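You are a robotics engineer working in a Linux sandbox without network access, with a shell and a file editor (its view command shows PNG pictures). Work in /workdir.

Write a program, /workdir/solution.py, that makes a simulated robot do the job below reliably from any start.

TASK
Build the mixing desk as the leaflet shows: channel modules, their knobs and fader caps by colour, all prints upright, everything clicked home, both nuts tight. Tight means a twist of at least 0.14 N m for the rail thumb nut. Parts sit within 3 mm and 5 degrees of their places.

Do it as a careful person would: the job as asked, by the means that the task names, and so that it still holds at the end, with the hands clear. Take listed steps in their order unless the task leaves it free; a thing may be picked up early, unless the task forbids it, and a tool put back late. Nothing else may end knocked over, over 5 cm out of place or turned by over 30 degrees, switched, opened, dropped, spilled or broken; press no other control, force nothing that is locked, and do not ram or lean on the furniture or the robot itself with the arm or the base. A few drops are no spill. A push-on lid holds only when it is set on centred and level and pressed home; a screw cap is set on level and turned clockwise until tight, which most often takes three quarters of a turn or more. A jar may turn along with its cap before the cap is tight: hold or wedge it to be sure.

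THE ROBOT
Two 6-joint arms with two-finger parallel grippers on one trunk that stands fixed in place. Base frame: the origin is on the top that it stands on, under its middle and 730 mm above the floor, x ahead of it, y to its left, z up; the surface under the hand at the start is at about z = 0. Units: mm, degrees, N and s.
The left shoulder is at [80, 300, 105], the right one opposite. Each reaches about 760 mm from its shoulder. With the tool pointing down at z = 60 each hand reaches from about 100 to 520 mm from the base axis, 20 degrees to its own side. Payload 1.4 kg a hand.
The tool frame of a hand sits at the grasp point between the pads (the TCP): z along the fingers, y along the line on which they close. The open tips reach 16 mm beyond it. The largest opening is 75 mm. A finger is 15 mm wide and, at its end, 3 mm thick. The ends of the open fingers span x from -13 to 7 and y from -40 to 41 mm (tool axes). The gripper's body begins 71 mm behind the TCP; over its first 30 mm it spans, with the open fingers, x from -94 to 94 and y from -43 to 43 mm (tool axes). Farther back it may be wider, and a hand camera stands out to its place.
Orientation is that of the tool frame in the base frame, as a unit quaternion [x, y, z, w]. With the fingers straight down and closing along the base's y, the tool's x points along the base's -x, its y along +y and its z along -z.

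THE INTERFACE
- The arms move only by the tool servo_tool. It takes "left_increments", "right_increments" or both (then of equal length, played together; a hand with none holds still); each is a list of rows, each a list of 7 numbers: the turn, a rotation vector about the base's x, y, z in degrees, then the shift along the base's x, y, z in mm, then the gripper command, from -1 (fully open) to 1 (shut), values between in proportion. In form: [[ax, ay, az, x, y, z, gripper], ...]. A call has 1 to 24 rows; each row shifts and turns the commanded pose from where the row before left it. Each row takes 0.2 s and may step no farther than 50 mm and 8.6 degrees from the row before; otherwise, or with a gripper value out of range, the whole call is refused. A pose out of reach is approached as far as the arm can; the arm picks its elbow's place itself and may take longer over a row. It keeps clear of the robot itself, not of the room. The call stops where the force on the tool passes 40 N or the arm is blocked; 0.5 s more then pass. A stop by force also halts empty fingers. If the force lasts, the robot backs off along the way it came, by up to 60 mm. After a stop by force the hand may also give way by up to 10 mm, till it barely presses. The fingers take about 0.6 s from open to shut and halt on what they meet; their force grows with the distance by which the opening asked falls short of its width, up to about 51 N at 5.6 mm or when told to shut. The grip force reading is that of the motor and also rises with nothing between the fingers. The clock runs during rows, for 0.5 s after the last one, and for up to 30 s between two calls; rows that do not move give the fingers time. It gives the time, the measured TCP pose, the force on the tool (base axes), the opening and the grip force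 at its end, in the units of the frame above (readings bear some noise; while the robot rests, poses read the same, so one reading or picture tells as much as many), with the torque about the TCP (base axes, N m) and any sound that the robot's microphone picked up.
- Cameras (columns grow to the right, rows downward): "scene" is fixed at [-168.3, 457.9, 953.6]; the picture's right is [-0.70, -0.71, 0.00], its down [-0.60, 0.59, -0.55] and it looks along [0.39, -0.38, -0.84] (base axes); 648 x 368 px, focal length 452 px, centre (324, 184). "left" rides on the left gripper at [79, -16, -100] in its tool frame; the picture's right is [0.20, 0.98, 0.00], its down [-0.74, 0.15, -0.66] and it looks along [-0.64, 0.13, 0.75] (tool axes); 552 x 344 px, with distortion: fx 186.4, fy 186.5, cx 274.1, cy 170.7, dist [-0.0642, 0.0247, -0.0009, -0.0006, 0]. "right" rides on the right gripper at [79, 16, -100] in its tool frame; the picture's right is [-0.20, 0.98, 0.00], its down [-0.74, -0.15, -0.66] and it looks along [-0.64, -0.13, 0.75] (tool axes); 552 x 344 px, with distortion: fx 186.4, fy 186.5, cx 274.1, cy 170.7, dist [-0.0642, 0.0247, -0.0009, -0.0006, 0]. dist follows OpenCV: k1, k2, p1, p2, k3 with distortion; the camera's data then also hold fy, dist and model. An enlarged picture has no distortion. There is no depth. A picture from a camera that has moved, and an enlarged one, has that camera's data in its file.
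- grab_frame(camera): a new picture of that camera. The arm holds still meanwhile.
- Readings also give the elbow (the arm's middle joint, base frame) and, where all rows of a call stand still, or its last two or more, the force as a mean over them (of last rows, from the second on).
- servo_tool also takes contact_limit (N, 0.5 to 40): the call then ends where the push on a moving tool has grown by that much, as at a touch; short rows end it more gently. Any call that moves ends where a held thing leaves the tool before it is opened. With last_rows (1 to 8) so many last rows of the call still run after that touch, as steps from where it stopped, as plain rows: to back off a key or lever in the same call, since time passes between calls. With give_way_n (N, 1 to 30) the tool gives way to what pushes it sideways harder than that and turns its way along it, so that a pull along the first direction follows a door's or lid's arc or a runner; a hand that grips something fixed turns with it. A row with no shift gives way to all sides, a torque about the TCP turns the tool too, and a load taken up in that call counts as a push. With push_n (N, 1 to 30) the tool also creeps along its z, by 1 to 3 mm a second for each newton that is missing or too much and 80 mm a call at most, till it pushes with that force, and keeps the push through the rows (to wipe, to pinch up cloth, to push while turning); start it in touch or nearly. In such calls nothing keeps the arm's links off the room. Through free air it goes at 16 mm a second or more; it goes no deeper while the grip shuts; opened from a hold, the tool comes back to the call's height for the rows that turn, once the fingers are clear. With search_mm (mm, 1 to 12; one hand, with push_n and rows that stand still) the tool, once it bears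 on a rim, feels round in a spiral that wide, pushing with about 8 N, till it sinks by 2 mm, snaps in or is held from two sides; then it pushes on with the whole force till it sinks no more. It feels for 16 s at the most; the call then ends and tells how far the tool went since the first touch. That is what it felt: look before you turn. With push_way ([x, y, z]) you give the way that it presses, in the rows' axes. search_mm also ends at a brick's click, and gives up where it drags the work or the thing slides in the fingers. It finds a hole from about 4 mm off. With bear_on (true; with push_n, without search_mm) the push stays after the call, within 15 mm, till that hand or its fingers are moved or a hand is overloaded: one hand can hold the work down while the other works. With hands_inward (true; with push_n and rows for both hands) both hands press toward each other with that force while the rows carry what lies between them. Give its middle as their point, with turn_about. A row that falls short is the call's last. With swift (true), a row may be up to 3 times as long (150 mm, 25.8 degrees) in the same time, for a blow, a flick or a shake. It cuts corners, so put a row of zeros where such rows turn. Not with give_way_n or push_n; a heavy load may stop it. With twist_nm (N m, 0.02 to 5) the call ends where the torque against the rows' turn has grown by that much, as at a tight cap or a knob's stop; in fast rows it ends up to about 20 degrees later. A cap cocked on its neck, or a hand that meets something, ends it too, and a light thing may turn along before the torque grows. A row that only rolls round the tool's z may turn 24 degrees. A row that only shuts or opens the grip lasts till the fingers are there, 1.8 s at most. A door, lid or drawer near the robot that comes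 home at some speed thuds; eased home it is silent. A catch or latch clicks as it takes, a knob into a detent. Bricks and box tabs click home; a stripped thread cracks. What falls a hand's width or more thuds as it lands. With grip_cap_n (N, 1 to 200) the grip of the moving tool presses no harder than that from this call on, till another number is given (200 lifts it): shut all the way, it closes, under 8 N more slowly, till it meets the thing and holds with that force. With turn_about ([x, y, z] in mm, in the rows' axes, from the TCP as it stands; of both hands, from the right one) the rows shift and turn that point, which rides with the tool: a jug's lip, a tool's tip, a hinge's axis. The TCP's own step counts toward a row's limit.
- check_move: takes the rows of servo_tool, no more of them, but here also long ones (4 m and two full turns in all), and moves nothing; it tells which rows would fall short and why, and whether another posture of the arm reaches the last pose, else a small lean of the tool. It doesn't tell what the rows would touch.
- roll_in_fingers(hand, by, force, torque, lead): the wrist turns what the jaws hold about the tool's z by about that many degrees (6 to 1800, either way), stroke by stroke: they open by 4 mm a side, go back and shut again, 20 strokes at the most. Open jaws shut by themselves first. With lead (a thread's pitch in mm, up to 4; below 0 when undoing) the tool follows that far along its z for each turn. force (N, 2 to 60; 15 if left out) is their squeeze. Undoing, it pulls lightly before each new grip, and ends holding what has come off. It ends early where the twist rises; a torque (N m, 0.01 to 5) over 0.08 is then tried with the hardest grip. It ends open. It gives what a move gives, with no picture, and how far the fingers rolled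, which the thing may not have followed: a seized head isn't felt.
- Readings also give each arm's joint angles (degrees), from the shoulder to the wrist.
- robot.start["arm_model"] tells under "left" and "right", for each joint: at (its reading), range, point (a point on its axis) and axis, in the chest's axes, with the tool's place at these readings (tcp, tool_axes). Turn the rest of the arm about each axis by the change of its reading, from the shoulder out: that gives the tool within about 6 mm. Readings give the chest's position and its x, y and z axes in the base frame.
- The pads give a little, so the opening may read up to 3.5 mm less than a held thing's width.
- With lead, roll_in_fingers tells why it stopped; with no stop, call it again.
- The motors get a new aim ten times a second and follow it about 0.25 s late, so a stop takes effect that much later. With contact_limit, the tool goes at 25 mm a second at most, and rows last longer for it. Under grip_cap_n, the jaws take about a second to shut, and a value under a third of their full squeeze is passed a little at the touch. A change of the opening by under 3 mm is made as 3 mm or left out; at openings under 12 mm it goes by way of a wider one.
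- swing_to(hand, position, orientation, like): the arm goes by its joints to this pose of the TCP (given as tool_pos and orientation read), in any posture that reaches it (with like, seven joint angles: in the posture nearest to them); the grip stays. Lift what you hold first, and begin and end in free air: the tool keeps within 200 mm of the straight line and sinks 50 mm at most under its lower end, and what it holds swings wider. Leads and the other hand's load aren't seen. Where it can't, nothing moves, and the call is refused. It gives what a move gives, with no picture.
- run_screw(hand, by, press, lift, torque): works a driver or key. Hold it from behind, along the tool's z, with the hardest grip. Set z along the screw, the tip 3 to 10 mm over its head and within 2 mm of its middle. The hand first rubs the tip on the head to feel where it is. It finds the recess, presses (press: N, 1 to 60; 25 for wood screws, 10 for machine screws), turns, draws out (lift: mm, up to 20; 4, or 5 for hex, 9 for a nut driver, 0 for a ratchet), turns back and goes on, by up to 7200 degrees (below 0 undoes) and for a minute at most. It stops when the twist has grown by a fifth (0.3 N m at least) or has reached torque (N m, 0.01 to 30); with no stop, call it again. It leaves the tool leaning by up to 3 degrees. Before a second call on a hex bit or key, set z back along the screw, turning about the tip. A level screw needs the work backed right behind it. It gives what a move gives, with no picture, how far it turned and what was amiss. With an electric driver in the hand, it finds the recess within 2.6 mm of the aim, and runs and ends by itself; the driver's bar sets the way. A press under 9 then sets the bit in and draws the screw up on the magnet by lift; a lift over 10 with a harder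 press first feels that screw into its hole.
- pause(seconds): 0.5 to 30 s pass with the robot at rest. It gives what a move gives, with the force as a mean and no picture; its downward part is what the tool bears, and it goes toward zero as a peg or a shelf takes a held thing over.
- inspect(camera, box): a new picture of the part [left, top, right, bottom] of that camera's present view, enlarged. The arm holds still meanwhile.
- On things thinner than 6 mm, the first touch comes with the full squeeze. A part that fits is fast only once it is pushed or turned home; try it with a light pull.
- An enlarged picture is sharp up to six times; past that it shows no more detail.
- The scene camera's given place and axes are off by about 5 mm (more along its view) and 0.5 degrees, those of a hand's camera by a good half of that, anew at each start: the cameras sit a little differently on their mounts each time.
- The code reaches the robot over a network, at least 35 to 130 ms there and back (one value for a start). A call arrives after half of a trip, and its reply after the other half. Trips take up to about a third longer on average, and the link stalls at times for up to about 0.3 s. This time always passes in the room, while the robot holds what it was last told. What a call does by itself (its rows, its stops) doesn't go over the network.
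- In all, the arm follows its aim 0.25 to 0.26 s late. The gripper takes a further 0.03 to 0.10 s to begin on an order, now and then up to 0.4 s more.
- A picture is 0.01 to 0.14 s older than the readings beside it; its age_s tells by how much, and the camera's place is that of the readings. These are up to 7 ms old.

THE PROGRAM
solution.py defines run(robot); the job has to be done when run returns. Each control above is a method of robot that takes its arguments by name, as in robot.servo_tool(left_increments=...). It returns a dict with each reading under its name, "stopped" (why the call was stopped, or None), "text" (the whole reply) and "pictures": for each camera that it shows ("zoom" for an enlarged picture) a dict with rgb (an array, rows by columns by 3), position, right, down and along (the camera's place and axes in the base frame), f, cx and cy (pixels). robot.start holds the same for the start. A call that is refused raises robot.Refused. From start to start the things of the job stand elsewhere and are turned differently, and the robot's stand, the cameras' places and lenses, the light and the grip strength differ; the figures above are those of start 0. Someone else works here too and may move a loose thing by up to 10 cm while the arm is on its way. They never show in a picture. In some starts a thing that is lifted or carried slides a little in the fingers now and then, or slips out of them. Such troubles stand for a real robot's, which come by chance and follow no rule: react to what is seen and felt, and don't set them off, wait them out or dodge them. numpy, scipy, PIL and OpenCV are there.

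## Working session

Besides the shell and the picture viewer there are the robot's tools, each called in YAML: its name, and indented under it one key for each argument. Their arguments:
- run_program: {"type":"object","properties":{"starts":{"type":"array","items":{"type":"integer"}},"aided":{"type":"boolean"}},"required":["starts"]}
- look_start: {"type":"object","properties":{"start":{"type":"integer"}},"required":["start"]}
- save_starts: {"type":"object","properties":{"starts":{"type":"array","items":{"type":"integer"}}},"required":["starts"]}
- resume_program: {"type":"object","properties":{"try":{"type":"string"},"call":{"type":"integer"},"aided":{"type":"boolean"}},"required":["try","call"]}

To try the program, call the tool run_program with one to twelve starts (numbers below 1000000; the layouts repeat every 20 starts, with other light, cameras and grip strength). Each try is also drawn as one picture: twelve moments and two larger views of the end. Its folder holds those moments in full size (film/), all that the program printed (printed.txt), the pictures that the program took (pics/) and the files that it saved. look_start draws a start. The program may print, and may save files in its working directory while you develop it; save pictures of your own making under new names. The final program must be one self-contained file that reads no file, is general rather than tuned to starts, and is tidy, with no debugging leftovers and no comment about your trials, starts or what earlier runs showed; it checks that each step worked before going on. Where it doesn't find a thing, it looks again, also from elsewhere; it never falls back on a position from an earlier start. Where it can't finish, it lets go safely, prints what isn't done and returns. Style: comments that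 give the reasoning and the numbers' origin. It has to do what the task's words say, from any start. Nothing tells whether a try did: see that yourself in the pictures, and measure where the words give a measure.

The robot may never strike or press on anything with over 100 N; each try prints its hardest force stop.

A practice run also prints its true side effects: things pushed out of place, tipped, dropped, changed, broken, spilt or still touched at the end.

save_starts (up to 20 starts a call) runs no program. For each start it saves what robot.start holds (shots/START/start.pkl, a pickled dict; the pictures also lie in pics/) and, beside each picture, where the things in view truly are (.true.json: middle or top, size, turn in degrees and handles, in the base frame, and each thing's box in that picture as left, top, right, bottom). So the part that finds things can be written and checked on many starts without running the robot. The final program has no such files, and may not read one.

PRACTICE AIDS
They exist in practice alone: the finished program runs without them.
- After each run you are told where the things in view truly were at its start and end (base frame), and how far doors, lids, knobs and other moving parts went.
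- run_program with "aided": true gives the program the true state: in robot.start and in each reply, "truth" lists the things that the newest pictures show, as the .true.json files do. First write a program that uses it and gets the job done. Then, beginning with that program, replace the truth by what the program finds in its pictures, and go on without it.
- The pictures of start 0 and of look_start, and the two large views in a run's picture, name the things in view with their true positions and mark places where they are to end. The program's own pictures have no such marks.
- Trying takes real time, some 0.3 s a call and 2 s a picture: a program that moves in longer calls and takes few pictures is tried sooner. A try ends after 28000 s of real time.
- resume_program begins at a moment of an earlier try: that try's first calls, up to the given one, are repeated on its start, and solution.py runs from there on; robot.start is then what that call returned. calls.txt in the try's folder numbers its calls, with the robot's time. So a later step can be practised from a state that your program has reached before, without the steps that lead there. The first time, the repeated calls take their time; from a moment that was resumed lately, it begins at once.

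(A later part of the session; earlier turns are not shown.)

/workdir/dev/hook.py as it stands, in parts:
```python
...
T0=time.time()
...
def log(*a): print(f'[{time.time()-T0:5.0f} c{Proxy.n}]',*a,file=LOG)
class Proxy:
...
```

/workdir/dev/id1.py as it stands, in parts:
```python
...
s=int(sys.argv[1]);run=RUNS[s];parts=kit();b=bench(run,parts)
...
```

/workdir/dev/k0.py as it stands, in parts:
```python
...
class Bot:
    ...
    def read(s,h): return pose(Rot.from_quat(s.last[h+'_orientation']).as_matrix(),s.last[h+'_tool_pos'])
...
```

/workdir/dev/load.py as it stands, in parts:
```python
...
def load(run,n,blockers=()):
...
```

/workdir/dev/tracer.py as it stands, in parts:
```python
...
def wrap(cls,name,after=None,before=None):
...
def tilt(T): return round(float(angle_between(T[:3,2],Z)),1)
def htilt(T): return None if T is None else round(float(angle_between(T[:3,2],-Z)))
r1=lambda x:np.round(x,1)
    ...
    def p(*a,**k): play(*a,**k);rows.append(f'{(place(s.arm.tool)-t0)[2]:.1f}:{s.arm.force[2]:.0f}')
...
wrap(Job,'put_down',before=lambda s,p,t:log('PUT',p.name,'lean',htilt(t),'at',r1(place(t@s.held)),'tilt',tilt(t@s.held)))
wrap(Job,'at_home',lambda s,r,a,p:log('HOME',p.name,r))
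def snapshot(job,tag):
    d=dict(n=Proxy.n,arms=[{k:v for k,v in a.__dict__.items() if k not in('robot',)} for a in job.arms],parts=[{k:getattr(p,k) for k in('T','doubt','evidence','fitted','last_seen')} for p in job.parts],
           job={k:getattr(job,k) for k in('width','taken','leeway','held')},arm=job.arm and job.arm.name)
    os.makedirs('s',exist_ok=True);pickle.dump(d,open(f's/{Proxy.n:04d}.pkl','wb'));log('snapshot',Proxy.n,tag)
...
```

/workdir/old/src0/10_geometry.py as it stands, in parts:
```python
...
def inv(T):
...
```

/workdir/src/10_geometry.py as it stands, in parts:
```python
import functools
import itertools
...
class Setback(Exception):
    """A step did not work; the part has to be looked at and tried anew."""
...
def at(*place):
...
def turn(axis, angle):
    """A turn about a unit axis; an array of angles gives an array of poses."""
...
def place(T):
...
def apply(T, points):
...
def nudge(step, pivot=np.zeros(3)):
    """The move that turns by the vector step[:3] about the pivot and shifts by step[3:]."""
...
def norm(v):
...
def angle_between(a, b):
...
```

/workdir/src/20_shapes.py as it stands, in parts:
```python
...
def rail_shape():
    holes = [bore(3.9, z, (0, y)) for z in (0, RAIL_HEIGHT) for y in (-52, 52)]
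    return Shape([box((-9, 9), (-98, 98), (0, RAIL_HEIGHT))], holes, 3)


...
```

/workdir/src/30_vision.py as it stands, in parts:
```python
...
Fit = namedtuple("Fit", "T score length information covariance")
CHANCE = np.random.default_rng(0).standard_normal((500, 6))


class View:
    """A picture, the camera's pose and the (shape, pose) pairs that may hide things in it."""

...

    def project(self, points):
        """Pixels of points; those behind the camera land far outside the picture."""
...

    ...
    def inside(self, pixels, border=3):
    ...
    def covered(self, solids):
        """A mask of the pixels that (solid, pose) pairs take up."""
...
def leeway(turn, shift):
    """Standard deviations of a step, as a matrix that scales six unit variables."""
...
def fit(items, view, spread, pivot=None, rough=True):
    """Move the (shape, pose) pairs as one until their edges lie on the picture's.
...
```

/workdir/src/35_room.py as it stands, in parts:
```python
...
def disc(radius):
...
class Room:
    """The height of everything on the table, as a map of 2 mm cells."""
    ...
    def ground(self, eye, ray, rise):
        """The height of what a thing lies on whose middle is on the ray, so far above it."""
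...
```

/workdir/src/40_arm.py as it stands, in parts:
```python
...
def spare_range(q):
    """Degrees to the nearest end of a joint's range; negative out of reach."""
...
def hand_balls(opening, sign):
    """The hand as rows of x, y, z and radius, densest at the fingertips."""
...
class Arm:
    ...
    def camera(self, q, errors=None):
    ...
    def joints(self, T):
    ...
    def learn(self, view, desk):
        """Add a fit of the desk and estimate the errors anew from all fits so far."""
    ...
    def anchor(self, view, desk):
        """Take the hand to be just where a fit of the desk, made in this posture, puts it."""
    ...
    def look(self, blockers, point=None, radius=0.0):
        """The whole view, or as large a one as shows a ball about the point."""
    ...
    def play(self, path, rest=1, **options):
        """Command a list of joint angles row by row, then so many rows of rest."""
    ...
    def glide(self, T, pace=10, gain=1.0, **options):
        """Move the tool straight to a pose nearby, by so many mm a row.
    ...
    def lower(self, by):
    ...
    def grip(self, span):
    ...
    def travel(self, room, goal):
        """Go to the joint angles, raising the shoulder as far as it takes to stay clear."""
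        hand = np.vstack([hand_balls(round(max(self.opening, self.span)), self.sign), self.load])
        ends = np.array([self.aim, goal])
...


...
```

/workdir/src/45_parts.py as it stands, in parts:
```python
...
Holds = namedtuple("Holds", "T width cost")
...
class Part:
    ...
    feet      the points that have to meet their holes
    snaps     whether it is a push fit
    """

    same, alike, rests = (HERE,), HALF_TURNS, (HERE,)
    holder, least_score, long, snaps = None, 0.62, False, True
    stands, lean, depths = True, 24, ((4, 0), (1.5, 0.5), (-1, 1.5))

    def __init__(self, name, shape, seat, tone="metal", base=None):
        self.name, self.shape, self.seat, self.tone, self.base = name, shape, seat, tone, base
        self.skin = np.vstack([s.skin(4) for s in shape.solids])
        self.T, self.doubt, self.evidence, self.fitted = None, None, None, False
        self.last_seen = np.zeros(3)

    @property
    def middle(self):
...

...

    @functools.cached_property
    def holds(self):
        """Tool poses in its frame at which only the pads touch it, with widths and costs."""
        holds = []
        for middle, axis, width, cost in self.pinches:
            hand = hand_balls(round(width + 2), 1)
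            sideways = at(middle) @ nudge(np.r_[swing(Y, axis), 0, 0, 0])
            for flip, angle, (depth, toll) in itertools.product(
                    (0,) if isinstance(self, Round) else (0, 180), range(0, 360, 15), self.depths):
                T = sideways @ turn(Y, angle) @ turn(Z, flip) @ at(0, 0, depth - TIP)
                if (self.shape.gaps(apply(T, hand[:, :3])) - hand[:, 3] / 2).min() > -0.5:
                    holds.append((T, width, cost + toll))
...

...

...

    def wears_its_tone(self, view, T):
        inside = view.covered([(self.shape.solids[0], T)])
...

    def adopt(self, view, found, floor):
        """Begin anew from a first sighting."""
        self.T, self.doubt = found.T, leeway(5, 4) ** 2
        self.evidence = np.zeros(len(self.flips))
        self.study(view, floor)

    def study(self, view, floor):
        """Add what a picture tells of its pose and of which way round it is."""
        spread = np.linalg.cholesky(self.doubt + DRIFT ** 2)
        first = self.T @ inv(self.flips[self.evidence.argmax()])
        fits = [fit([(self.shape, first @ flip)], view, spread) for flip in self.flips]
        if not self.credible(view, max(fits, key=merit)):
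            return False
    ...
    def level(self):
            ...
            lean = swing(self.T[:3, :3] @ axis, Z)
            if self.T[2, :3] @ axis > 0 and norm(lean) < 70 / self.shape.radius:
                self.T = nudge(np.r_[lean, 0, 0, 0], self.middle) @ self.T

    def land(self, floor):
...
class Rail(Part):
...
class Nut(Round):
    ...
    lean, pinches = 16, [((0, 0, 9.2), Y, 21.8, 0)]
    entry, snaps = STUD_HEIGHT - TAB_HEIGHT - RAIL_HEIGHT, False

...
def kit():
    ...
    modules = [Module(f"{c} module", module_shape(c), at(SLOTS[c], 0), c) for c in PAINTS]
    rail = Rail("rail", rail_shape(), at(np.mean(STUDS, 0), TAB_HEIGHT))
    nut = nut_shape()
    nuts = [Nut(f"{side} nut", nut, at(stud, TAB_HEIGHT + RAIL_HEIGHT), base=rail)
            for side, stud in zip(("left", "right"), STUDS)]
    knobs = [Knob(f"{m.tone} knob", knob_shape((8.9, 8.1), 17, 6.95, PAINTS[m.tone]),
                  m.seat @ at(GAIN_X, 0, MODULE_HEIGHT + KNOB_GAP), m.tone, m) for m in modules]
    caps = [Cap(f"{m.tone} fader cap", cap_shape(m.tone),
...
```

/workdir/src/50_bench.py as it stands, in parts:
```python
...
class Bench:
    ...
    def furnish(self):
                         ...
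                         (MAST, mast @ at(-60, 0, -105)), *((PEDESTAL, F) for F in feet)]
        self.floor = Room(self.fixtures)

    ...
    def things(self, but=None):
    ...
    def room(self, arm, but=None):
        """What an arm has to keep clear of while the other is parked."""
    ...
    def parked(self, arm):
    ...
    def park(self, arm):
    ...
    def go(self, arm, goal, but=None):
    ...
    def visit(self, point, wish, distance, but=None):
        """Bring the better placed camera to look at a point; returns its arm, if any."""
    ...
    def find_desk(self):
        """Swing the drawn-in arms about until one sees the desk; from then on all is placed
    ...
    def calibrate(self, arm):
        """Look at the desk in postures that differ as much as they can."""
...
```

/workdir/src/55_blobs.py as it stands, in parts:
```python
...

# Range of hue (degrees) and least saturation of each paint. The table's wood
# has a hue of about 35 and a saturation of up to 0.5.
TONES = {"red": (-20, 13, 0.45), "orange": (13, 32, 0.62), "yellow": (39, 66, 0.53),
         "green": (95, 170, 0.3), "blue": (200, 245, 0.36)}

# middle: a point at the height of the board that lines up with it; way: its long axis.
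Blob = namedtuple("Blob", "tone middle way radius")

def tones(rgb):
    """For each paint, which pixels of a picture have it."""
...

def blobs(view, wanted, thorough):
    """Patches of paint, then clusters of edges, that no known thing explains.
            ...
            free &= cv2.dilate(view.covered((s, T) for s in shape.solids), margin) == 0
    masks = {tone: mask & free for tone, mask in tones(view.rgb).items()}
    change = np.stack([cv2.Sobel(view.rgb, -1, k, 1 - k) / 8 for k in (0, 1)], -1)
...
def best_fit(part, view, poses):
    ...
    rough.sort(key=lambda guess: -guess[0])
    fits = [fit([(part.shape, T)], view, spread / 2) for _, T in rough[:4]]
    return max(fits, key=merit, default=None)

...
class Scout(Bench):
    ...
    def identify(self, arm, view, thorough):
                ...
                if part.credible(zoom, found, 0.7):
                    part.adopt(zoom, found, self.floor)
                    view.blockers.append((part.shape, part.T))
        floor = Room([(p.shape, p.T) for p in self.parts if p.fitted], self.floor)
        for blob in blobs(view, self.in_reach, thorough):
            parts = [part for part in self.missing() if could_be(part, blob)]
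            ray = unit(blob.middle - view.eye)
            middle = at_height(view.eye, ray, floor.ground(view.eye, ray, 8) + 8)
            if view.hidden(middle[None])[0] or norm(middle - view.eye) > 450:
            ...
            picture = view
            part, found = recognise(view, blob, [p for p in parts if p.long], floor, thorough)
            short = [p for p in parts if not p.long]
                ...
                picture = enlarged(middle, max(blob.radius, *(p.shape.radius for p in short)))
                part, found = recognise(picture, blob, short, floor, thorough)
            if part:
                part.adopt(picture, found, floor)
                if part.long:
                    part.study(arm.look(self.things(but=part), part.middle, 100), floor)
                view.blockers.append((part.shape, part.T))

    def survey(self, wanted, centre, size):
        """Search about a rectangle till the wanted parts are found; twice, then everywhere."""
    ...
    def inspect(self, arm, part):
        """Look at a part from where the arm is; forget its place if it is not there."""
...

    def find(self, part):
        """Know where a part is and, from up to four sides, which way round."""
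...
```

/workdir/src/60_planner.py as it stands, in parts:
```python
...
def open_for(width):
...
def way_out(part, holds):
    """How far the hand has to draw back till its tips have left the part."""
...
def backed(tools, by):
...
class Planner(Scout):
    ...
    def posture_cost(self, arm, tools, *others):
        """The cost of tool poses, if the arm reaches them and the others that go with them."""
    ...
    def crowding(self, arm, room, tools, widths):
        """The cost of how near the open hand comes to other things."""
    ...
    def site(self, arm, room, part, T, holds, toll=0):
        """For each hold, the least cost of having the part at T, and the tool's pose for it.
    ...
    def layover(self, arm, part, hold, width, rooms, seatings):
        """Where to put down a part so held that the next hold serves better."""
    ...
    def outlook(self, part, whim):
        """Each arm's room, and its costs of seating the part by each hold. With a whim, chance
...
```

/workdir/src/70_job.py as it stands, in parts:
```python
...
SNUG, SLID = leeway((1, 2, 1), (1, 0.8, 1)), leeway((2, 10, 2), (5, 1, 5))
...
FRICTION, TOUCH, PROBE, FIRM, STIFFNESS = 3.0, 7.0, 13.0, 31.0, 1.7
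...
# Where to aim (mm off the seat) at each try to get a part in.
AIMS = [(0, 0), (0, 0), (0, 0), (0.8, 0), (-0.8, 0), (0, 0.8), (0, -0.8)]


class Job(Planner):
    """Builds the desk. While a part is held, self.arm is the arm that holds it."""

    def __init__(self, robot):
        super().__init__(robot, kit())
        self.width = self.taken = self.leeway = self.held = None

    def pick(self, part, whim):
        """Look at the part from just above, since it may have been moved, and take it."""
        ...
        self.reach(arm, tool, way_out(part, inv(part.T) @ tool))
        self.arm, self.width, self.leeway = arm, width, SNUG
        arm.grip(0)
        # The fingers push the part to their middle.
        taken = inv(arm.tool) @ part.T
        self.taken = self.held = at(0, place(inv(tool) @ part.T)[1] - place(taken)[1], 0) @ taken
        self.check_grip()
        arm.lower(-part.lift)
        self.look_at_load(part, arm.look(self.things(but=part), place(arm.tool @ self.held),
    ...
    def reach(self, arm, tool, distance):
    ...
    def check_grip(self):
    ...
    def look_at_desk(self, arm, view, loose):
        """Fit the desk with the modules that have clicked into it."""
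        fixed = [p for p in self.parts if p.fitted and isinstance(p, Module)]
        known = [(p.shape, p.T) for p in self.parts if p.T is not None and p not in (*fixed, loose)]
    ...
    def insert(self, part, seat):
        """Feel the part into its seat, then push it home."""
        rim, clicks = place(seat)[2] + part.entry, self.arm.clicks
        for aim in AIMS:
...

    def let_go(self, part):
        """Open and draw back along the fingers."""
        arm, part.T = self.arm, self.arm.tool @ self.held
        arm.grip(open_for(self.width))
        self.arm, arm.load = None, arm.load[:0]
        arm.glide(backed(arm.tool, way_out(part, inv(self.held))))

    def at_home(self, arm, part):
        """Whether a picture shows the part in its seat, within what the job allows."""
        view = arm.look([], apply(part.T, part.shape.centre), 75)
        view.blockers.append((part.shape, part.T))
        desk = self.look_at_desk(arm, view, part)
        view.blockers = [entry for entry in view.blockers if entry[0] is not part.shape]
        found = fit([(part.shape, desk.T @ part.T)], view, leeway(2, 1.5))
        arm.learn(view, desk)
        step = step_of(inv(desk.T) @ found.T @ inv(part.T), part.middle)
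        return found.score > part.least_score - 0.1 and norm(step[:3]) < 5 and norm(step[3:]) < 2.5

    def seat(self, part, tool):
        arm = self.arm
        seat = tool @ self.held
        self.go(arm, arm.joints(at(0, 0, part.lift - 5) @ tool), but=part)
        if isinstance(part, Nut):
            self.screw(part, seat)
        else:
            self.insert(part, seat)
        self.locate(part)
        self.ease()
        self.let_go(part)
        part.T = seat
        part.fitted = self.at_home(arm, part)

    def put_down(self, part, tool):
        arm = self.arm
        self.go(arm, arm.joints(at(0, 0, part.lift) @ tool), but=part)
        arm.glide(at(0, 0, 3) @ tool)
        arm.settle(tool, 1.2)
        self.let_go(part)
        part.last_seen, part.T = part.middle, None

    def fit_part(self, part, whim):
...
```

```bash
cd /workdir; cat runs/022_start14/log.txt | tr -s ' ' | grep -v -E ' desk | load |back'| cut -c1-230
```

```text
[ 19 c326] turn 0 z [-0.5 -0.1 5.4] F [ 2.4 -0.28 5.7 ] T [-0.05 0.11 0.01] open 19.2 q6 80.9
[ 25 c329] snapshot 329 shut
[ 39 c331] turn 1 z [-0.4 -0.1 3.5] F [0.69 0.91 1. ] T [ 0.13 -0.42 0.01] open 19.2 q6 80.4
[ 45 c334] snapshot 334 shut
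[ 58 c336] turn 2 z [-0.7 0.3 2.9] F [0.8 0.41 0.2 ] T [ 0.14 -0.24 0.02] open 19.4 q6 80.3
[ 63 c339] snapshot 339 shut
[ 77 c341] turn 3 z [-0.5 0.6 3.1] F [1.29 0.91 0.1 ] T [ 0.15 -0.21 0. ] open 19.4 q6 80.2
[ 82 c344] snapshot 344 shut
[ 99 c346] turn 4 z [-0.7 0.1 2.2] F [-2.1 -0.12 -0.1 ] T [ 0.25 -0.36 -0.04] open 19.4 q6 80.4
[ 105 c349] snapshot 349 shut
[ 124 c351] turn 5 z [-0.6 0.5 2.6] F [ 0.7 -0.19 2.4 ] T [0.01 0.02 0. ] open 19.2 q6 80.5
[ 130 c354] snapshot 354 shut
[ 146 c356] turn 6 z [-0.4 -0.4 2.4] F [ 2.19 1.52 -0.2 ] T [-0.01 -0.01 -0.04] open 19.4 q6 80.2
[ 151 c359] snapshot 359 shut
[ 168 c361] turn 7 z [-1. 0.2 2. ] F [-2.11 0.88 -0.4 ] T [ 0.21 -0.31 -0.02] open 19.4 q6 79.9
[ 174 c364] snapshot 364 shut
[ 191 c366] turn 8 z [-0.2 -0.3 1.6] F [1.79 0.72 0.8 ] T [ 0.11 -0.12 -0.01] open 19.2 q6 80.4
[ 196 c369] snapshot 369 shut
[ 213 c371] turn 9 z [-0.7 0.4 1.6] F [ 1.3 -0.39 0.3 ] T [ 0.16 -0.24 0. ] open 19.4 q6 80.6
[ 218 c374] snapshot 374 shut
[ 232 c376] turn 10 z [-0.7 -0.2 1.8] F [-1.11 0.99 0.7 ] T [ 0.21 -0.34 0. ] open 19.7 q6 80.0
[ 238 c379] snapshot 379 shut
[ 255 c381] turn 11 z [-0.9 0.3 2.3] F [-0.01 0.6 1.7 ] T [ 0.13 -0.25 0.04] open 20.2 q6 79.8
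[ 261 c384] snapshot 384 shut
[ 269 c385] STOPPED stopped in row 6 (right hand): the torque grew by the amount asked; the commanded pose is now the measured one
[ 269 c385] STOP z [-0.2 -1.9 0.1] F [0.89 0.91 1.9 ] T [-0.02 -0.04 0.02] open 20.3 q6 -56.8
[ 270 c386] at [ 0.3 -0.7 -0.1] tilt [-0.9 -0.6] feet F [0.89 0.91 1.9 ]
[ 272 c387] angle 37.9763938112469
[ 275 c389] shut z [-0.2 0.8 -0.3] F [0.69 1.31 0.2 ] T [-0.07 0.1 0.02] open 20.3 q6 -94.6
[ 275 c389] snapshot 389 near tight
[ 280 c390] a 10 z [-0. 0.5 -0.3] F [-1.29 -0.71 0.4 ] T [-0.02 -0.01 0.09] open 20.3 q6 -85.5
[ 284 c391] a 20 z [ 0. 0.6 -0.2] F [ 0.2 -0.1 0.3] T [-0.09 0.27 0.05] open 20.2 q6 -75.7
[ 289 c392] a 30 z [ 0.3 0.5 -0.5] F [-0. 0.1 -0.9] T [-0.15 0.3 0.11] open 20.0 q6 -66.2
[ 294 c393] a 40 z [ 0.9 1.6 -0.3] F [ 0. -0.5 -0.6] T [-0. 0.06 0.11] open 19.0 q6 -56.7
[ 300 c394] a 50 z [ 1.4 1.6 -0.2] F [ 1.31 -0.99 -1.4 ] T [-0. 0.23 0.09] open 19.0 q6 -47.6
[ 304 c395] a 60 z [ 1.6 1.5 -0.2] F [-0.29 -0.9 -0.5 ] T [0.15 0.33 0.11] open 19.0 q6 -38.6
[ 309 c396] a 70 z [ 1.9 1.3 -0.4] F [-0.39 -1.3 0.1 ] T [0.21 0.26 0.17] open 19.0 q6 -29.6
[ 314 c397] a 80 z [ 2. 0.9 -0.2] F [ 0.01 -1.5 0.6 ] T [0.14 0.16 0.16] open 19.0 q6 -20.8
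[ 318 c398] a 90 z [ 2.4 0.6 -0.2] F [-0.29 -1. -0.2 ] T [0.14 0.1 0.22] open 19.0 q6 -12.0
[ 322 c399] a 100 z [2.4 0.5 0. ] F [-0.89 -1.41 0.1 ] T [0.26 0.1 0.31] open 19.0 q6 -3.4
[ 326 c400] a 110 z [ 2.5 -0.6 -0.2] F [-0.09 -0.7 0.6 ] T [0.19 0.11 0.28] open 19.0 q6 5.5
[ 330 c401] a 120 z [ 2.4 -1. -0.2] F [-0.99 -0.61 -0.7 ] T [0.37 0. 0.29] open 19.0 q6 14.3
[ 335 c402] a 130 z [ 2.3 -1.4 -0.2] F [ 2.51 -0.88 1.4 ] T [ 0.21 -0.07 0.32] open 19.0 q6 22.8
[ 341 c403] a 140 z [ 2.2 -1.6 -0.1] F [ 1.71 -1.18 -0.4 ] T [0.15 0.07 0.4 ] open 19.0 q6 31.8
[ 346 c404] a 150 z [ 2.2 -2.3 -0.3] F [ 0.61 -0.99 -0.1 ] T [ 0.36 -0.23 0.4 ] open 19.2 q6 40.2
[ 350 c405] a 160 z [ 1.6 -2.4 -0.4] F [-2.29 -1.42 0.6 ] T [ 0.35 -0.23 0.42] open 19.4 q6 49.2
[ 355 c406] a 170 z [ 1.5 -2.8 -0.5] F [ 1.52 -1.69 1. ] T [ 0.11 -0.03 0.5 ] open 19.4 q6 58.5
[ 359 c407] a 180 z [ 0.8 -2.6 -0.3] F [ 1.8 -0.18 -0.1 ] T [ 0.21 -0.2 0.5 ] open 19.7 q6 68.1
[ 364 c408] a 190 z [ 0.1 -1.8 -0.3] F [-2.11 0.88 -0.9 ] T [ 0.12 -0.3 0.34] open 20.3 q6 78.4
```

```bash
cd /workdir
PYTHONPATH=tools python - <<'E'
from ed import *
sub('45_parts.py',
('tone="metal", base=None):','tone="metal"):'),
('self.name, self.shape, self.seat, self.tone, self.base = name, shape, seat, tone, base','self.name, self.shape, self.seat, self.tone = name, shape, seat, tone'),
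('''        self.T, self.doubt, self.evidence, self.fitted = None, None, None, False
        self.last_seen = np.zeros(3)
''','''        self.T, self.doubt, self.evidence, self.last_seen = None, None, None, np.zeros(3)
        # A nut is seated once it is on its stud, but done only when it is tight.
        self.seated = self.done = False
'''),
('RAIL_HEIGHT), base=rail)','RAIL_HEIGHT))'),(', m.tone, m) for m',', m.tone) for m'),
('''    rail = Rail("rail", rail_shape(), at(np.mean(STUDS, 0), TAB_HEIGHT))
''','''    rail = Rail("rail", rail_shape(), at(np.mean(STUDS, 0), TAB_HEIGHT))
'''),
('''    def wears_its_tone(self''','''    def marked_down(self, view, found):
        """The fit with a lower score, by how much of its paint lies outside its outline."""
        if self.tone not in TONES or found.score < self.least_score:
            return found
        scale = view.focal[0] / norm(apply(found.T, self.shape.centre) - view.eye)
        outside = 1 - view.covered((solid, found.T) for solid in self.shape.solids)
        away = cv2.distanceTransform(outside, cv2.DIST_L2, 3) / scale
        paint = view.tones[self.tone] & (away < 8) & ((away == 0) | (view.taken == 0))
        patches = cv2.connectedComponents(paint.view(np.uint8))[1]
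        own = away[np.isin(patches, patches[paint & (away == 0)])]
        return found._replace(score=found.score * (1 - 2 * (own > 1.5).sum() / (len(own) + 1)))

    def wears_its_tone(self'''),
('''        self.evidence = np.zeros(len(self.flips))
        self.study(view, floor)
''','''        self.evidence = np.zeros(len(self.flips))
        # True sightings have a merit of 1.5 to 8 times the radius, shadows far less.
        if not self.study(view, floor) or self.evidence.max() < self.shape.radius:
            self.T = None

    def forget(self):
        self.last_seen, self.T = self.last_seen if self.T is None else self.middle, None
'''),
('''        fits = [fit([(self.shape, first @ flip)], view, spread) for flip in self.flips]
''','''        fits = [self.marked_down(view, fit([(self.shape, first @ flip)], view, spread))
                for flip in self.flips]
'''),
('''            if self.T[2, :3] @ axis > 0 and norm(lean) < 70 / self.shape.radius:
                self.T = nudge(np.r_[lean, 0, 0, 0], self.middle) @ self.T
''','''            level = nudge(np.r_[lean, 0, 0, 0], self.middle) @ self.T
            moved = norm(apply(level, self.skin) - apply(self.T, self.skin)).max()
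            if self.T[2, :3] @ axis > 0 and moved < 1.5:
                self.T = level
'''))
t=open('src/55_blobs.py').read()
i=t.index('# Range of hue');j=t.index('# middle: a point');tones_const=t[i:j]
i2=t.index('def tones(rgb)');j2=t.index('def blobs(');tones_def=t[i2:j2]
sub('55_blobs.py',(tones_const,''),(tones_def,''),('tones(view.rgb).items()','view.tones.items()'),
('''    fits = [fit([(part.shape, T)], view, spread / 2) for _, T in rough[:4]]
''','''    fits = [part.marked_down(view, fit([(part.shape, T)], view, spread / 2)) for _, T in rough[:4]]
'''),
('''                    part.adopt(zoom, found, self.floor)
                    view.blockers.append((part.shape, part.T))
''','''                    self.note(arm, part, zoom, found, view)
'''),
('''        floor = Room([(p.shape, p.T) for p in self.parts if p.fitted], self.floor)
''',''),
('floor.ground(view.eye, ray, 8)','self.floor.ground(view.eye, ray, 8)'),
('if p.long], floor, thorough)','if p.long], self.floor, thorough)'),('short, floor, thorough)','short, self.floor, thorough)'),
('''                part.adopt(picture, found, floor)
                if part.long:
                    part.study(arm.look(self.things(but=part), part.middle, 100), floor)
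                view.blockers.append((part.shape, part.T))
''','''                self.note(arm, part, picture, found, view)

    def note(self, arm, part, picture, found, view):
        """Take down a part found in a picture, and strike it off the wide view."""
        part.adopt(picture, found, self.floor)
        if part.T is not None and (picture is view or not picture.inside(
                picture.project(apply(part.T, part.shape.corners))).all()):
            self.inspect(arm, part)
        if part.T is not None:
            view.blockers.append((part.shape, part.T))
'''),
('''            part.last_seen, part.T = part.middle, None
''','''            part.forget()
'''))
between('55_blobs.py','    def find(self, part):',None,'''    def confirm(self, part, views=0):
        """Look at a part from so many sides, and from up to four till it is sure which way
        round it is."""
        bearings = []

        def elsewhere(q, eyes):
            aside = eyes - part.middle
            apart = [angle_between(aside[:, :2], bearing) for bearing in bearings]
            return ((angle_between(aside, Z) - 45) / 12) ** 2 - np.min(apart or [0], 0) / 25

        while part.T is not None and len(bearings) < (views if part.sure else 4):
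            arm = self.visit(part.middle, elsewhere, 220, but=part)
            if not arm:
                break
            bearings.append(place(arm.camera(arm.q))[:2] - part.middle[:2])
            self.inspect(arm, part)

    def find(self, part):
        """Know where a part is and which way round."""
        self.confirm(part)
        if part.T is None:
            self.survey([part], part.last_seen, (100, 100))
            self.confirm(part)
        if part.T is None:
            raise Setback("it is not to be found")
''')
sub('30_vision.py',('''class View:''',tones_const.rstrip()+'\n\n\n'+tones_def+'class View:'),
('''CHANCE = np.random.default_rng(0).standard_normal((500, 6))


''','''CHANCE = np.random.default_rng(0).standard_normal((500, 6))

'''),
('''    def project(self, points):''','''    @functools.cached_property
    def tones(self):
        return tones(self.rgb)

    @functools.cached_property
    def taken(self):
        """A mask of the known parts, with a margin."""
        solids = [(s, T) for shape, T in self.blockers if shape.marks for s in shape.solids]
        return cv2.dilate(self.covered((s, T) for s, T in solids if s.hue.any()), disc(4))

    def project(self, points):'''))
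sub('50_bench.py',('self.floor = Room(self.fixtures)','self.floor = Room(self.fixtures + [(p.shape, p.T) for p in self.parts if p.seated])'))
sub('40_arm.py',('''        hand = np.vstack([hand_balls(round(max''','''        if spare_range(goal) < -1.5:
            raise Setback(f"the {self.name} arm cannot reach")
        hand = np.vstack([hand_balls(round(max'''))
sub('70_job.py',('if p.fitted and isinstance(p, Module)','if p.done and isinstance(p, Module)'))
between('70_job.py','    def let_go(self',None,'''    def let_go(self, part):
        """Open and draw back along the fingers."""
        arm, part.T = self.arm, self.arm.tool @ self.held
        self.arm, arm.load = None, arm.load[:0]
        arm.grip(open_for(self.width))
        arm.glide(backed(arm.tool, way_out(part, inv(self.held))))

    def find_on_desk(self, arm, part):
        """Fit a part that should be in its seat, against the desk in the same picture."""
        view = arm.look([], part.middle, 75)
        robot = list(view.blockers)
        view.blockers.append((part.shape, part.T))
        desk = self.look_at_desk(arm, view, part)
        view.blockers = robot + [(shape, desk.T @ T) for shape, T in self.things(but=part)]
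        found = fit([(part.shape, desk.T @ part.T)], view, leeway(2, 1.5))
        arm.learn(view, desk)
        arm.anchor(view, desk)
        return found._replace(T=inv(desk.T) @ found.T)

    def near_seat(self, arm, part, rise=0):
        """Whether a picture shows it in its seat, or up to a rise above, as well as the job asks."""
        found = self.find_on_desk(arm, part)
        off = apply(found.T, part.shape.centre) - apply(part.seat, part.shape.centre)
        return (found.score > part.least_score - 0.15 and norm(off[:2]) < 2.5
                and -3 < off[2] < 2 + rise and angle_between(found.T[:3, 2], Z) < 5)

    def seat(self, part, tool):
        arm, seat = self.arm, tool @ self.held
        self.go(arm, arm.joints(at(0, 0, part.lift - 5) @ tool), but=part)
        self.insert(part, seat)
        self.ease()
        self.let_go(part)
        part.T = at(0, 0, part.thread) @ seat
        # A click is surer than a picture, and what has clicked must not be pulled at.
        if not self.near_seat(arm, part, part.thread) and arm.clicks == self.clicks:
            raise Setback("it does not sit in its seat")
        part.seated, part.done = True, not part.thread
        self.furnish()

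    def put_down(self, part, tool):
        arm = self.arm
        self.go(arm, arm.joints(at(0, 0, part.lift) @ tool), but=part)
        arm.glide(at(0, 0, 2) @ tool)
        self.set_down(part)

    def set_down(self, part):
        """Lower the hand till it or the part touches, and let go."""
        self.press(TOUCH - 2, np.inf)
        self.ease(1)
        self.let_go(part)
        part.forget()

    def carry(self, part, direct, whim=0):
        """Take the held part to its seat, or to a place where it can be held better."""
        arm, hold = self.arm, inv(self.held)
        cost, tools = self.site(arm, self.room(arm, but=part), part, part.seat,
                                Holds(hold[None], np.array([self.width]), None))
        if not (direct and np.isfinite(cost[0])):
            detour = self.layover(arm, part, hold, self.width, *self.outlook(part, 0))
            if detour.cost < cost[0] + whim:
                return self.put_down(part, detour.tool)
        if not np.isfinite(cost[0] + whim):
            raise Setback("there is no place to take it to")
        self.seat(part, tools[0])

    # The nuts

    def stroke(self, part):
        """The arm and the tool's poses for the longest easy clockwise turn of a nut."""
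        holds = part.holds.T[part.holds.cost == 0]
        # Held at this height, the pads are on the knurl all the way down the thread.
        tools = at(0, 0, 2.5) @ part.seat @ turn(Z, np.arange(0, -360, -STROKE_STEP)) @ holds[:, None]
        offers = []
        for arm in self.arms:
            cost = self.posture_cost(arm, tools)
            able = np.isfinite(cost)
            cost[able] += self.crowding(arm, self.room(arm, but=part), tools[able],
                                        np.full(able.sum(), part.holds.width[0]))
            way_in = self.posture_cost(arm, backed(tools, BACK))
            for hold, first in np.argwhere(np.isfinite(way_in)):
                run = np.roll(np.arange(cost.shape[1]), -first)
                run = run[:np.argmin(np.r_[cost[hold, run] < 4, False])]
                if len(run) > 3:
                    offers.append((len(run) - 2 * cost[hold, run].mean(), arm, tools[hold, run]))
        if not offers:
            raise Setback("no hand can turn it")
        return max(offers, key=lambda offer: offer[0])[1:]

    def wind(self, arm, path):
        """Turn through joint angles; from where the twist rises go on in short steps, reading
        it at rest. Returns whether it has reached WRENCH."""
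        with contextlib.suppress(Setback):
            arm.play(path, swift=True, twist_nm=0.15)
        left = path[np.argmin(norm(path - arm.q)) + 1:]
        for q in left:
            if arm.torque[2] > WRENCH or norm(arm.force) > 20:
                break
            arm.play([q], rest=3, swift=True)
        return arm.torque[2] > WRENCH

    def tighten(self, part):
        """Run a nut down its thread stroke by stroke, till it is tight on the rail."""
        arm, tools = self.stroke(part)
        opening = open_for(part.holds.width[0])
        arm.span = opening
        self.go(arm, arm.joints(backed(tools[0], BACK)))
        if not self.near_seat(arm, part, part.thread):
            part.seated = False
            raise Setback("it is not on its stud")
        self.reach(arm, tools[0], BACK)
        # Sinking by more than the pitch gives a light push, so that the thread takes.
        sunk = tools.copy()
        sunk[:, 2, 3] -= np.linspace(1, 2.5, len(tools))
        forth, back = arm.joints(sunk), arm.joints(tools[::-1])
        tight = False
        # The thread is some seven turns long.
        for _ in range(10 * 360 // (STROKE_STEP * (len(tools) - 1))):
            arm.grip(0)
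            tight = arm.opening > 15 and self.wind(arm, forth)
            arm.grip(opening)
            arm.play(back[np.argmin(norm(back - arm.q)):], swift=True)
            if tight:
                break
        arm.glide(backed(tools[0], BACK))
        part.T = part.seat if tight else part.T
        part.done = tight and self.near_seat(arm, part)
        if not part.done:
            raise Setback("it does not come tight on the rail")

    # The whole job

    def recover(self, part):
        """After a setback: get rid of what is held without dropping it, and draw back."""
        arm = self.arm
        if arm and arm.opening > 4 and self.lifted and arm.clicks == self.clicks:
            with contextlib.suppress(Setback):
                if place(arm.tool @ self.held)[2] < place(part.seat)[2] + part.lift - 8:
                    arm.lower(-part.lift)
                self.carry(part, False, np.inf)
            if self.arm:
                with contextlib.suppress(Setback):
                    self.set_down(part)
        with contextlib.suppress(Setback):
            if self.arm:
                self.let_go(part)
            for arm in self.arms:
                if not self.parked(arm) and place(arm.tool)[2] < 60:
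                    arm.grip(max(arm.span, arm.opening + 6))
                    arm.glide(backed(arm.tool, 20))
        if not part.seated:
            part.forget()

    def fit_part(self, part, whim):
        """One go at a part."""
        if not part.seated:
            self.find(part)
            if whim:
                # What seems to be in the way may have been moved, or misread.
                for near in self.parts:
                    if near.T is not None and not near.seated and norm(near.middle - part.middle) < 80:
                        self.confirm(near, 1)
                self.find(part)
            self.carry(part, self.pick(part, whim))
        if part.seated and not part.done:
            self.tighten(part)

    def build(self):
        self.find_desk()
        for arm in self.arms:
            self.calibrate(arm)
        self.survey(self.parts, np.zeros(3), (300, 500))
        for part in self.parts:
            self.confirm(part)
        self.assemble()

    def assemble(self):
        for part in self.parts:
            setbacks = 0
            for _ in range(GOES):
                if part.done:
                    break
                try:
                    self.fit_part(part, 0.7 * max(setbacks - 1, 0))
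                except Setback as why:
                    print(f"{part.name}: {why}")
                    setbacks += 1
                    self.recover(part)
            if not part.done:
                raise Setback(f"the {part.name} could not be fitted")


def run(robot):
    job = Job(robot)
    try:
        job.build()
    except Setback as why:
        print(f"Giving up: {why}")
    for arm in job.arms:
        with contextlib.suppress(Setback):
            job.park(arm)
    left = [part.name for part in job.parts if not part.done]
    print(f"Not done: {', '.join(left)}" if left else "The desk is built.")
''')
sub('70_job.py',('''        self.width = self.taken = self.leeway = self.held = None
''','''        self.width = self.taken = self.leeway = self.held = self.clicks = self.lifted = None
'''),('''        self.arm, self.width, self.leeway = arm, width, SNUG
        arm.grip(0)
        # The fingers push the part to their middle.
        taken = inv(arm.tool) @ part.T
        self.taken = self.held = at(0, place(inv(tool) @ part.T)[1] - place(taken)[1], 0) @ taken
        self.check_grip()
''','''        # The fingers will push the part to their middle.
        taken = inv(arm.tool) @ part.T
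        self.taken = self.held = at(0, place(inv(tool) @ part.T)[1] - place(taken)[1], 0) @ taken
        self.arm, self.width, self.leeway, self.clicks = arm, width, SNUG, arm.clicks
        self.lifted = False
        arm.grip(0)
        self.check_grip()
        self.lifted = True
'''),
('rim, clicks = place(seat)[2] + part.entry, self.arm.clicks','rim, clicks = place(seat)[2] + part.entry, self.clicks'),
('''AIMS = [''','''AIMS = ['''),
('''

class Job(''','''# The twist (N m) to give a nut. The job asks for 0.14, friction adds up to 0.1 to the
# reading, and the fingers would slip at 0.5. It grows by 0.04 in a step of a stroke.
WRENCH, STROKE_STEP = 0.3, 12
# How often a part is taken up before the job is given up.
GOES = 12


class Job('''))
sub('45_parts.py',('''    snaps     whether it is a push fit
''','''    snaps     whether it is a push fit
    thread    how much of the entry has to be screwed
'''),('holder, least_score, long, snaps = None, 0.62, False, True','holder, least_score, long, snaps, thread = None, 0.62, False, True, 0'),
('entry, snaps = STUD_HEIGHT - TAB_HEIGHT - RAIL_HEIGHT, False','entry, snaps, thread = STUD_HEIGHT - TAB_HEIGHT - RAIL_HEIGHT, False, 6'))
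sub('10_geometry.py',('import functools','import contextlib\nimport functools'))
sub('dev/tracer.py',("wrap(Job,'at_home',lambda s,r,a,p:log('HOME',p.name,r))","""wrap(Job,'find_on_desk',lambda s,r,a,p:log('  on desk',p.name,f'{r.score:.2f}',r1(place(r.T)-place(p.seat)),'tilt',tilt(r.T)))
wrap(Job,'near_seat',lambda s,r,a,p,*k:log('HOME',p.name,r))
wrap(Job,'stroke',lambda s,r,p:log('STROKE',r[0].name,len(r[1]),'lean',htilt(r[1][0])))
wrap(Job,'wind',lambda s,r,a,p:log('  wind',r,'T',a.torque[2],'F',r1(a.force),'open',a.opening))
def _go(s,p,w):
    s.arms[0].play([s.arms[0].aim],rest=0);snapshot(s,p.name)
wrap(Job,'fit_part',before=_go)
def _print(*a): log('PRINT',*a);print(*[str(x)[:110] for x in a])
core.print=_print"""),("'fitted'","'seated','done'"),("('width','taken','leeway','held')","('width','taken','leeway','held','clicks','lifted')"))
E
cat > solution.py <<'E'
import sys;sys.path.insert(0,'/workdir/dev')
from tracer import *
def run(robot):
    core.run(Proxy(robot));print(round(time.time()-T0),round(time.process_time()))
E
cat dev/id1.py dev/ds.py
```

```text
import sys;sys.path.insert(0,'/workdir/dev')
from ds import *
s=int(sys.argv[1]);run=RUNS[s];parts=kit();b=bench(run,parts)
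wide=None;ims=[];t0=time.time()
TR=[(t['name'],apply(inv(desk_true(s)),np.array(t['centre'],float)),t['tilt']) for t in truth(s)]
def report(p,f,v,t):
    c=apply(f.T,(p.shape.corners.min(0)+p.shape.corners.max(0))/2);near=min(TR,key=lambda x:norm(x[1]-c))
    print(f'{v.n} {p.name:18s} sc {f.score:.2f} w {weakest_side(v,p.shape,f.T):.2f} len {f.length:.0f} tilt {angle_between(f.T[:3,2],Z):.0f} ev {p.evidence.round()} t {time.time()-t:.1f}', (c-near[1]).round(1) if norm(c-near[1])<25 else c.round(), near[0][:14] if norm(c-near[1])<25 else '',near[2] if norm(c-near[1])<25 else '')
    ims.append(label(crop(draw(v,[(p.shape,p.T)],2),v,p.shape,p.T,2,30),p.name))
for l in open(f'/workdir/runs/{run}/log.txt'):
    w=l.split(']',1)[1].replace('[',' ').replace(']',' ').split()
    if w[0]=='wide':
        wide=load(run,int(w[1]),b.things())
        for x in blobs(wide,b.in_reach,False):
            miss=[p for p in parts if p.T is None and p.long];t=time.time()
            if wide.hidden(x.middle[None]+Z*5)[0]: continue
            p,f=recognise(wide,x,miss,b.floor,False)
            if p: p.adopt(wide,f);report(p,f,wide,t);wide.blockers.append((p.shape,p.T))
    if w[0]=='zoom':
        v=load(run,int(w[1]),b.things());x=Blob(None if w[2]=='None' else w[2],np.array(w[3:6],float),float(w[6]),float(w[7]));t=time.time()
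        if v.hidden(x.middle[None]+Z*5)[0]: continue
        p,f=recognise(v,x,[p for p in parts if p.T is None and not p.long],b.floor,False)
        if p: p.adopt(v,f);report(p,f,v,t)
print('missing',[p.name for p in parts if p.T is None],time.time()-t0)
sheet(ims,7,cell=(220,200),out=f'/workdir/view/id{s}.png')

for p in parts:
    if p.holder is not None: p.T=p.holder
pickle.dump({p.name:p.T for p in parts},open(f'/workdir/dev/found{s}.pkl','wb'))
from load import *
RUNS={int(r.split('start')[1]):os.path.basename(r) for r in glob.glob('/workdir/runs/016_start*')}
def zooms(s):
    out=[]
    for l in open(f'/workdir/runs/{RUNS[s]}/log.txt'):
        w=l.split(']',1)[1].split()
        if w[0] in('zoom',): out.append(int(w[1]))
    return out
def seeing(s,p,r=15,blockers=()):
    """zooms that show base-frame point p"""
    p=apply(inv(desk_true(s)),np.array(p,float));out=[]
    for n in zooms(s):
        d=pickle.load(open(f'/workdir/runs/{RUNS[s]}/v/{n:04d}.pkl','rb'))
        v=View(dict(d['pic'],rgb=np.zeros((344,552,3),np.uint8)),d['T']);k=v.focal[0]/((p-v.eye)@v.T[:3,2])
        if k>1.2 and v.inside(v.project(p),min(r*k,120)): out.append(load(RUNS[s],n,blockers))
    return out,p
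def rectify(v,T,xr,yr,k=10):
    """picture of plane z=0 of T: up = +x, right = -y"""
    x=np.arange(xr[1],xr[0],-1/k)-.5/k;y=np.arange(yr[1],yr[0],-1/k)-.5/k
    G=np.stack([*np.meshgrid(x,y,indexing='ij'),0*x[:,None]*y],-1)
    return np.clip(v.colours(v.project(apply(T,G.reshape(-1,3))).reshape(len(x),len(y),2)),0,255).astype(np.uint8)[...,::-1].copy()
def gridded(im,xr,yr,k=10,step=5):
    for x in range(int(np.ceil(xr[0]/step))*step,int(xr[1])+1,step):
        r=int((xr[1]-x)*k);im[r:r+1,::4]=(255,0,255);cv2.putText(im,str(x),(0,r),0,.35,(255,255,255))
    for y in range(int(np.ceil(yr[0]/step))*step,int(yr[1])+1,step):
        c=int((yr[1]-y)*k);im[::4,c:c+1]=(255,0,255);cv2.putText(im,str(y),(c,10),0,.35,(255,255,255))
    return im
```

```bash
cd /workdir; wc -l src/*.py dev/*.py; cat solution.py; cat dev/core.py
```

```text
   217 src/10_geometry.py
   148 src/20_shapes.py
   264 src/30_vision.py
    74 src/35_room.py
   317 src/40_arm.py
   247 src/45_parts.py
   220 src/50_bench.py
   187 src/55_blobs.py
   178 src/60_planner.py
   363 src/70_job.py
    18 dev/bl.py
    77 dev/cal0.py
    24 dev/cal1.py
    27 dev/cal2.py
    20 dev/cal3.py
    33 dev/cal4.py
    50 dev/core.py
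    27 dev/ds.py
    15 dev/hand.py
    36 dev/hook.py
    29 dev/id1.py
    75 dev/k0.py
    28 dev/k1.py
    58 dev/k2.py
    28 dev/load.py
    26 dev/m1.py
    10 dev/m2.py
    24 dev/m3.py
    13 dev/m4.py
    22 dev/m5.py
    26 dev/m6.py
    26 dev/m7.py
    11 dev/m8.py
    15 dev/mos.py
    52 dev/tracer.py
    23 dev/tri.py
  3008 total
import sys;sys.path.insert(0,'/workdir/dev')
from tracer import *
def run(robot):
    core.run(Proxy(robot));print(round(time.time()-T0),round(time.process_time()))
import glob,pickle,time,sys,json,os
for f in sorted(glob.glob('/workdir/src/*.py')): exec(compile(open(f).read(),f,'exec'))
np.set_printoptions(suppress=True,linewidth=200,precision=2)
cv2.setNumThreads(1)
def draw(view,items,scale=1,im=None,col=(0,255,0)):
    if im is None: im=cv2.resize(np.clip(view.rgb[...,::-1],0,255).astype(np.uint8),None,fx=scale,fy=scale,interpolation=cv2.INTER_CUBIC)
    for shape,T in items:
        e=view.edges(shape,T)
        for p,w in zip(e.pixel,e.weight):
            u=(p+.5)*scale-.5;cv2.circle(im,(int(u[0]*16),int(u[1]*16)),12,col if w>.5 else (255,0,255),-1,cv2.LINE_AA,4)
    return im
def crop(im,view,shape,T,scale,pad=15,size=None):
    uv=view.project(apply(T,shape.corners))*scale;a=np.maximum(uv.min(0)-pad,0).astype(int);b=np.minimum(uv.max(0)+pad,im.shape[1::-1]).astype(int)
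    return im[a[1]:b[1],a[0]:b[0]]
def label(im,t):
    im=np.ascontiguousarray(im);cv2.putText(im,t,(3,12),0,.42,(0,0,0),3);cv2.putText(im,t,(3,12),0,.42,(255,255,255),1);return im
def sheet(ims,cols,out='/workdir/view/a.png',cell=None):
    ims=[i for i in ims if i.size]
    if cell: ims=[cv2.resize(i,None,fx=min(cell[0]/i.shape[1],cell[1]/i.shape[0]),fy=min(cell[0]/i.shape[1],cell[1]/i.shape[0]),interpolation=cv2.INTER_AREA) for i in ims]
    h=max(i.shape[0] for i in ims);w=max(i.shape[1] for i in ims);M=np.zeros(((len(ims)+cols-1)//cols*h,cols*w,3),np.uint8)
    for k,i in enumerate(ims): r,c=divmod(k,cols);M[r*h:r*h+i.shape[0],c*w:c*w+i.shape[1]]=i
    cv2.imwrite(out,M)
def truth(s):
    out={}
    for f in glob.glob(f'/workdir/shots/{s%20}/pics/*.true.json'):
        for t in json.load(open(f))['things']: out[(t['name'],tuple(t['centre']))]=t
    return list(out.values())
def desk_true(s):
    b=[t for t in truth(s) if t['name']=='blue channel module'][0]['centre'];return at(b[0]-51,b[1]-261,48)
def pfit(build,P,keys,sets,spread,iters=4,reach=(4,3,2,2),quiet=False):
    """sets: list of [view, T]; fits params and poses"""
    from scipy.spatial import cKDTree
    P=dict(P)
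    for it in range(iters):
        S=build(P);dS=[build({**P,k:P[k]+1e-3}) for k in keys];H=np.eye(len(keys))*.05;g=np.zeros(len(keys));sc=[]
        for st in sets:
            v=st[0];f=fit([(S,st[1])],v,spread,rough=it==0);sc.append(f.score)
            e=v.edges(S,f.T)
            if len(e.pixel)<3: continue
            o,c=nearest_edges(v,e,reach[min(it,len(reach)-1)]);loc=apply(inv(f.T),e.points)
            idx=cKDTree(S.points+S.soft[:,None]*S.out).query(loc)[1]
            B=np.stack([dot(((d.points+d.soft[:,None]*d.out-S.points-S.soft[:,None]*S.out)[idx]*1e3)@f.T[:3,:3].T,e.gain) if len(d.points)==len(S.points) else 0*o for d in dS],1)
            A=slopes(e,apply(f.T,S.centre))@spread;r=o;W=e.weight*c/(1+(o/1.5)**2)
            K=np.linalg.solve((A.T*W)@A+np.eye(6)*2,(A.T*W)@np.c_[B,r]);M=np.c_[B,r];N=(M.T*W)@M-((A.T*W)@M).T@K
            H+=N[:-1,:-1];g+=N[:-1,-1];st[1]=f.T
        d=np.linalg.solve(H,g)
        for k,x in zip(keys,d):P[k]+=float(np.clip(x,-1,1))
    sd=np.sqrt(np.diag(np.linalg.inv(H)))
    if not quiet: print(' '.join(f'{k}={P[k]:.2f}({s:.2f})' for k,s in zip(keys,sd)));print('scores',np.array(sc))
    return P
```

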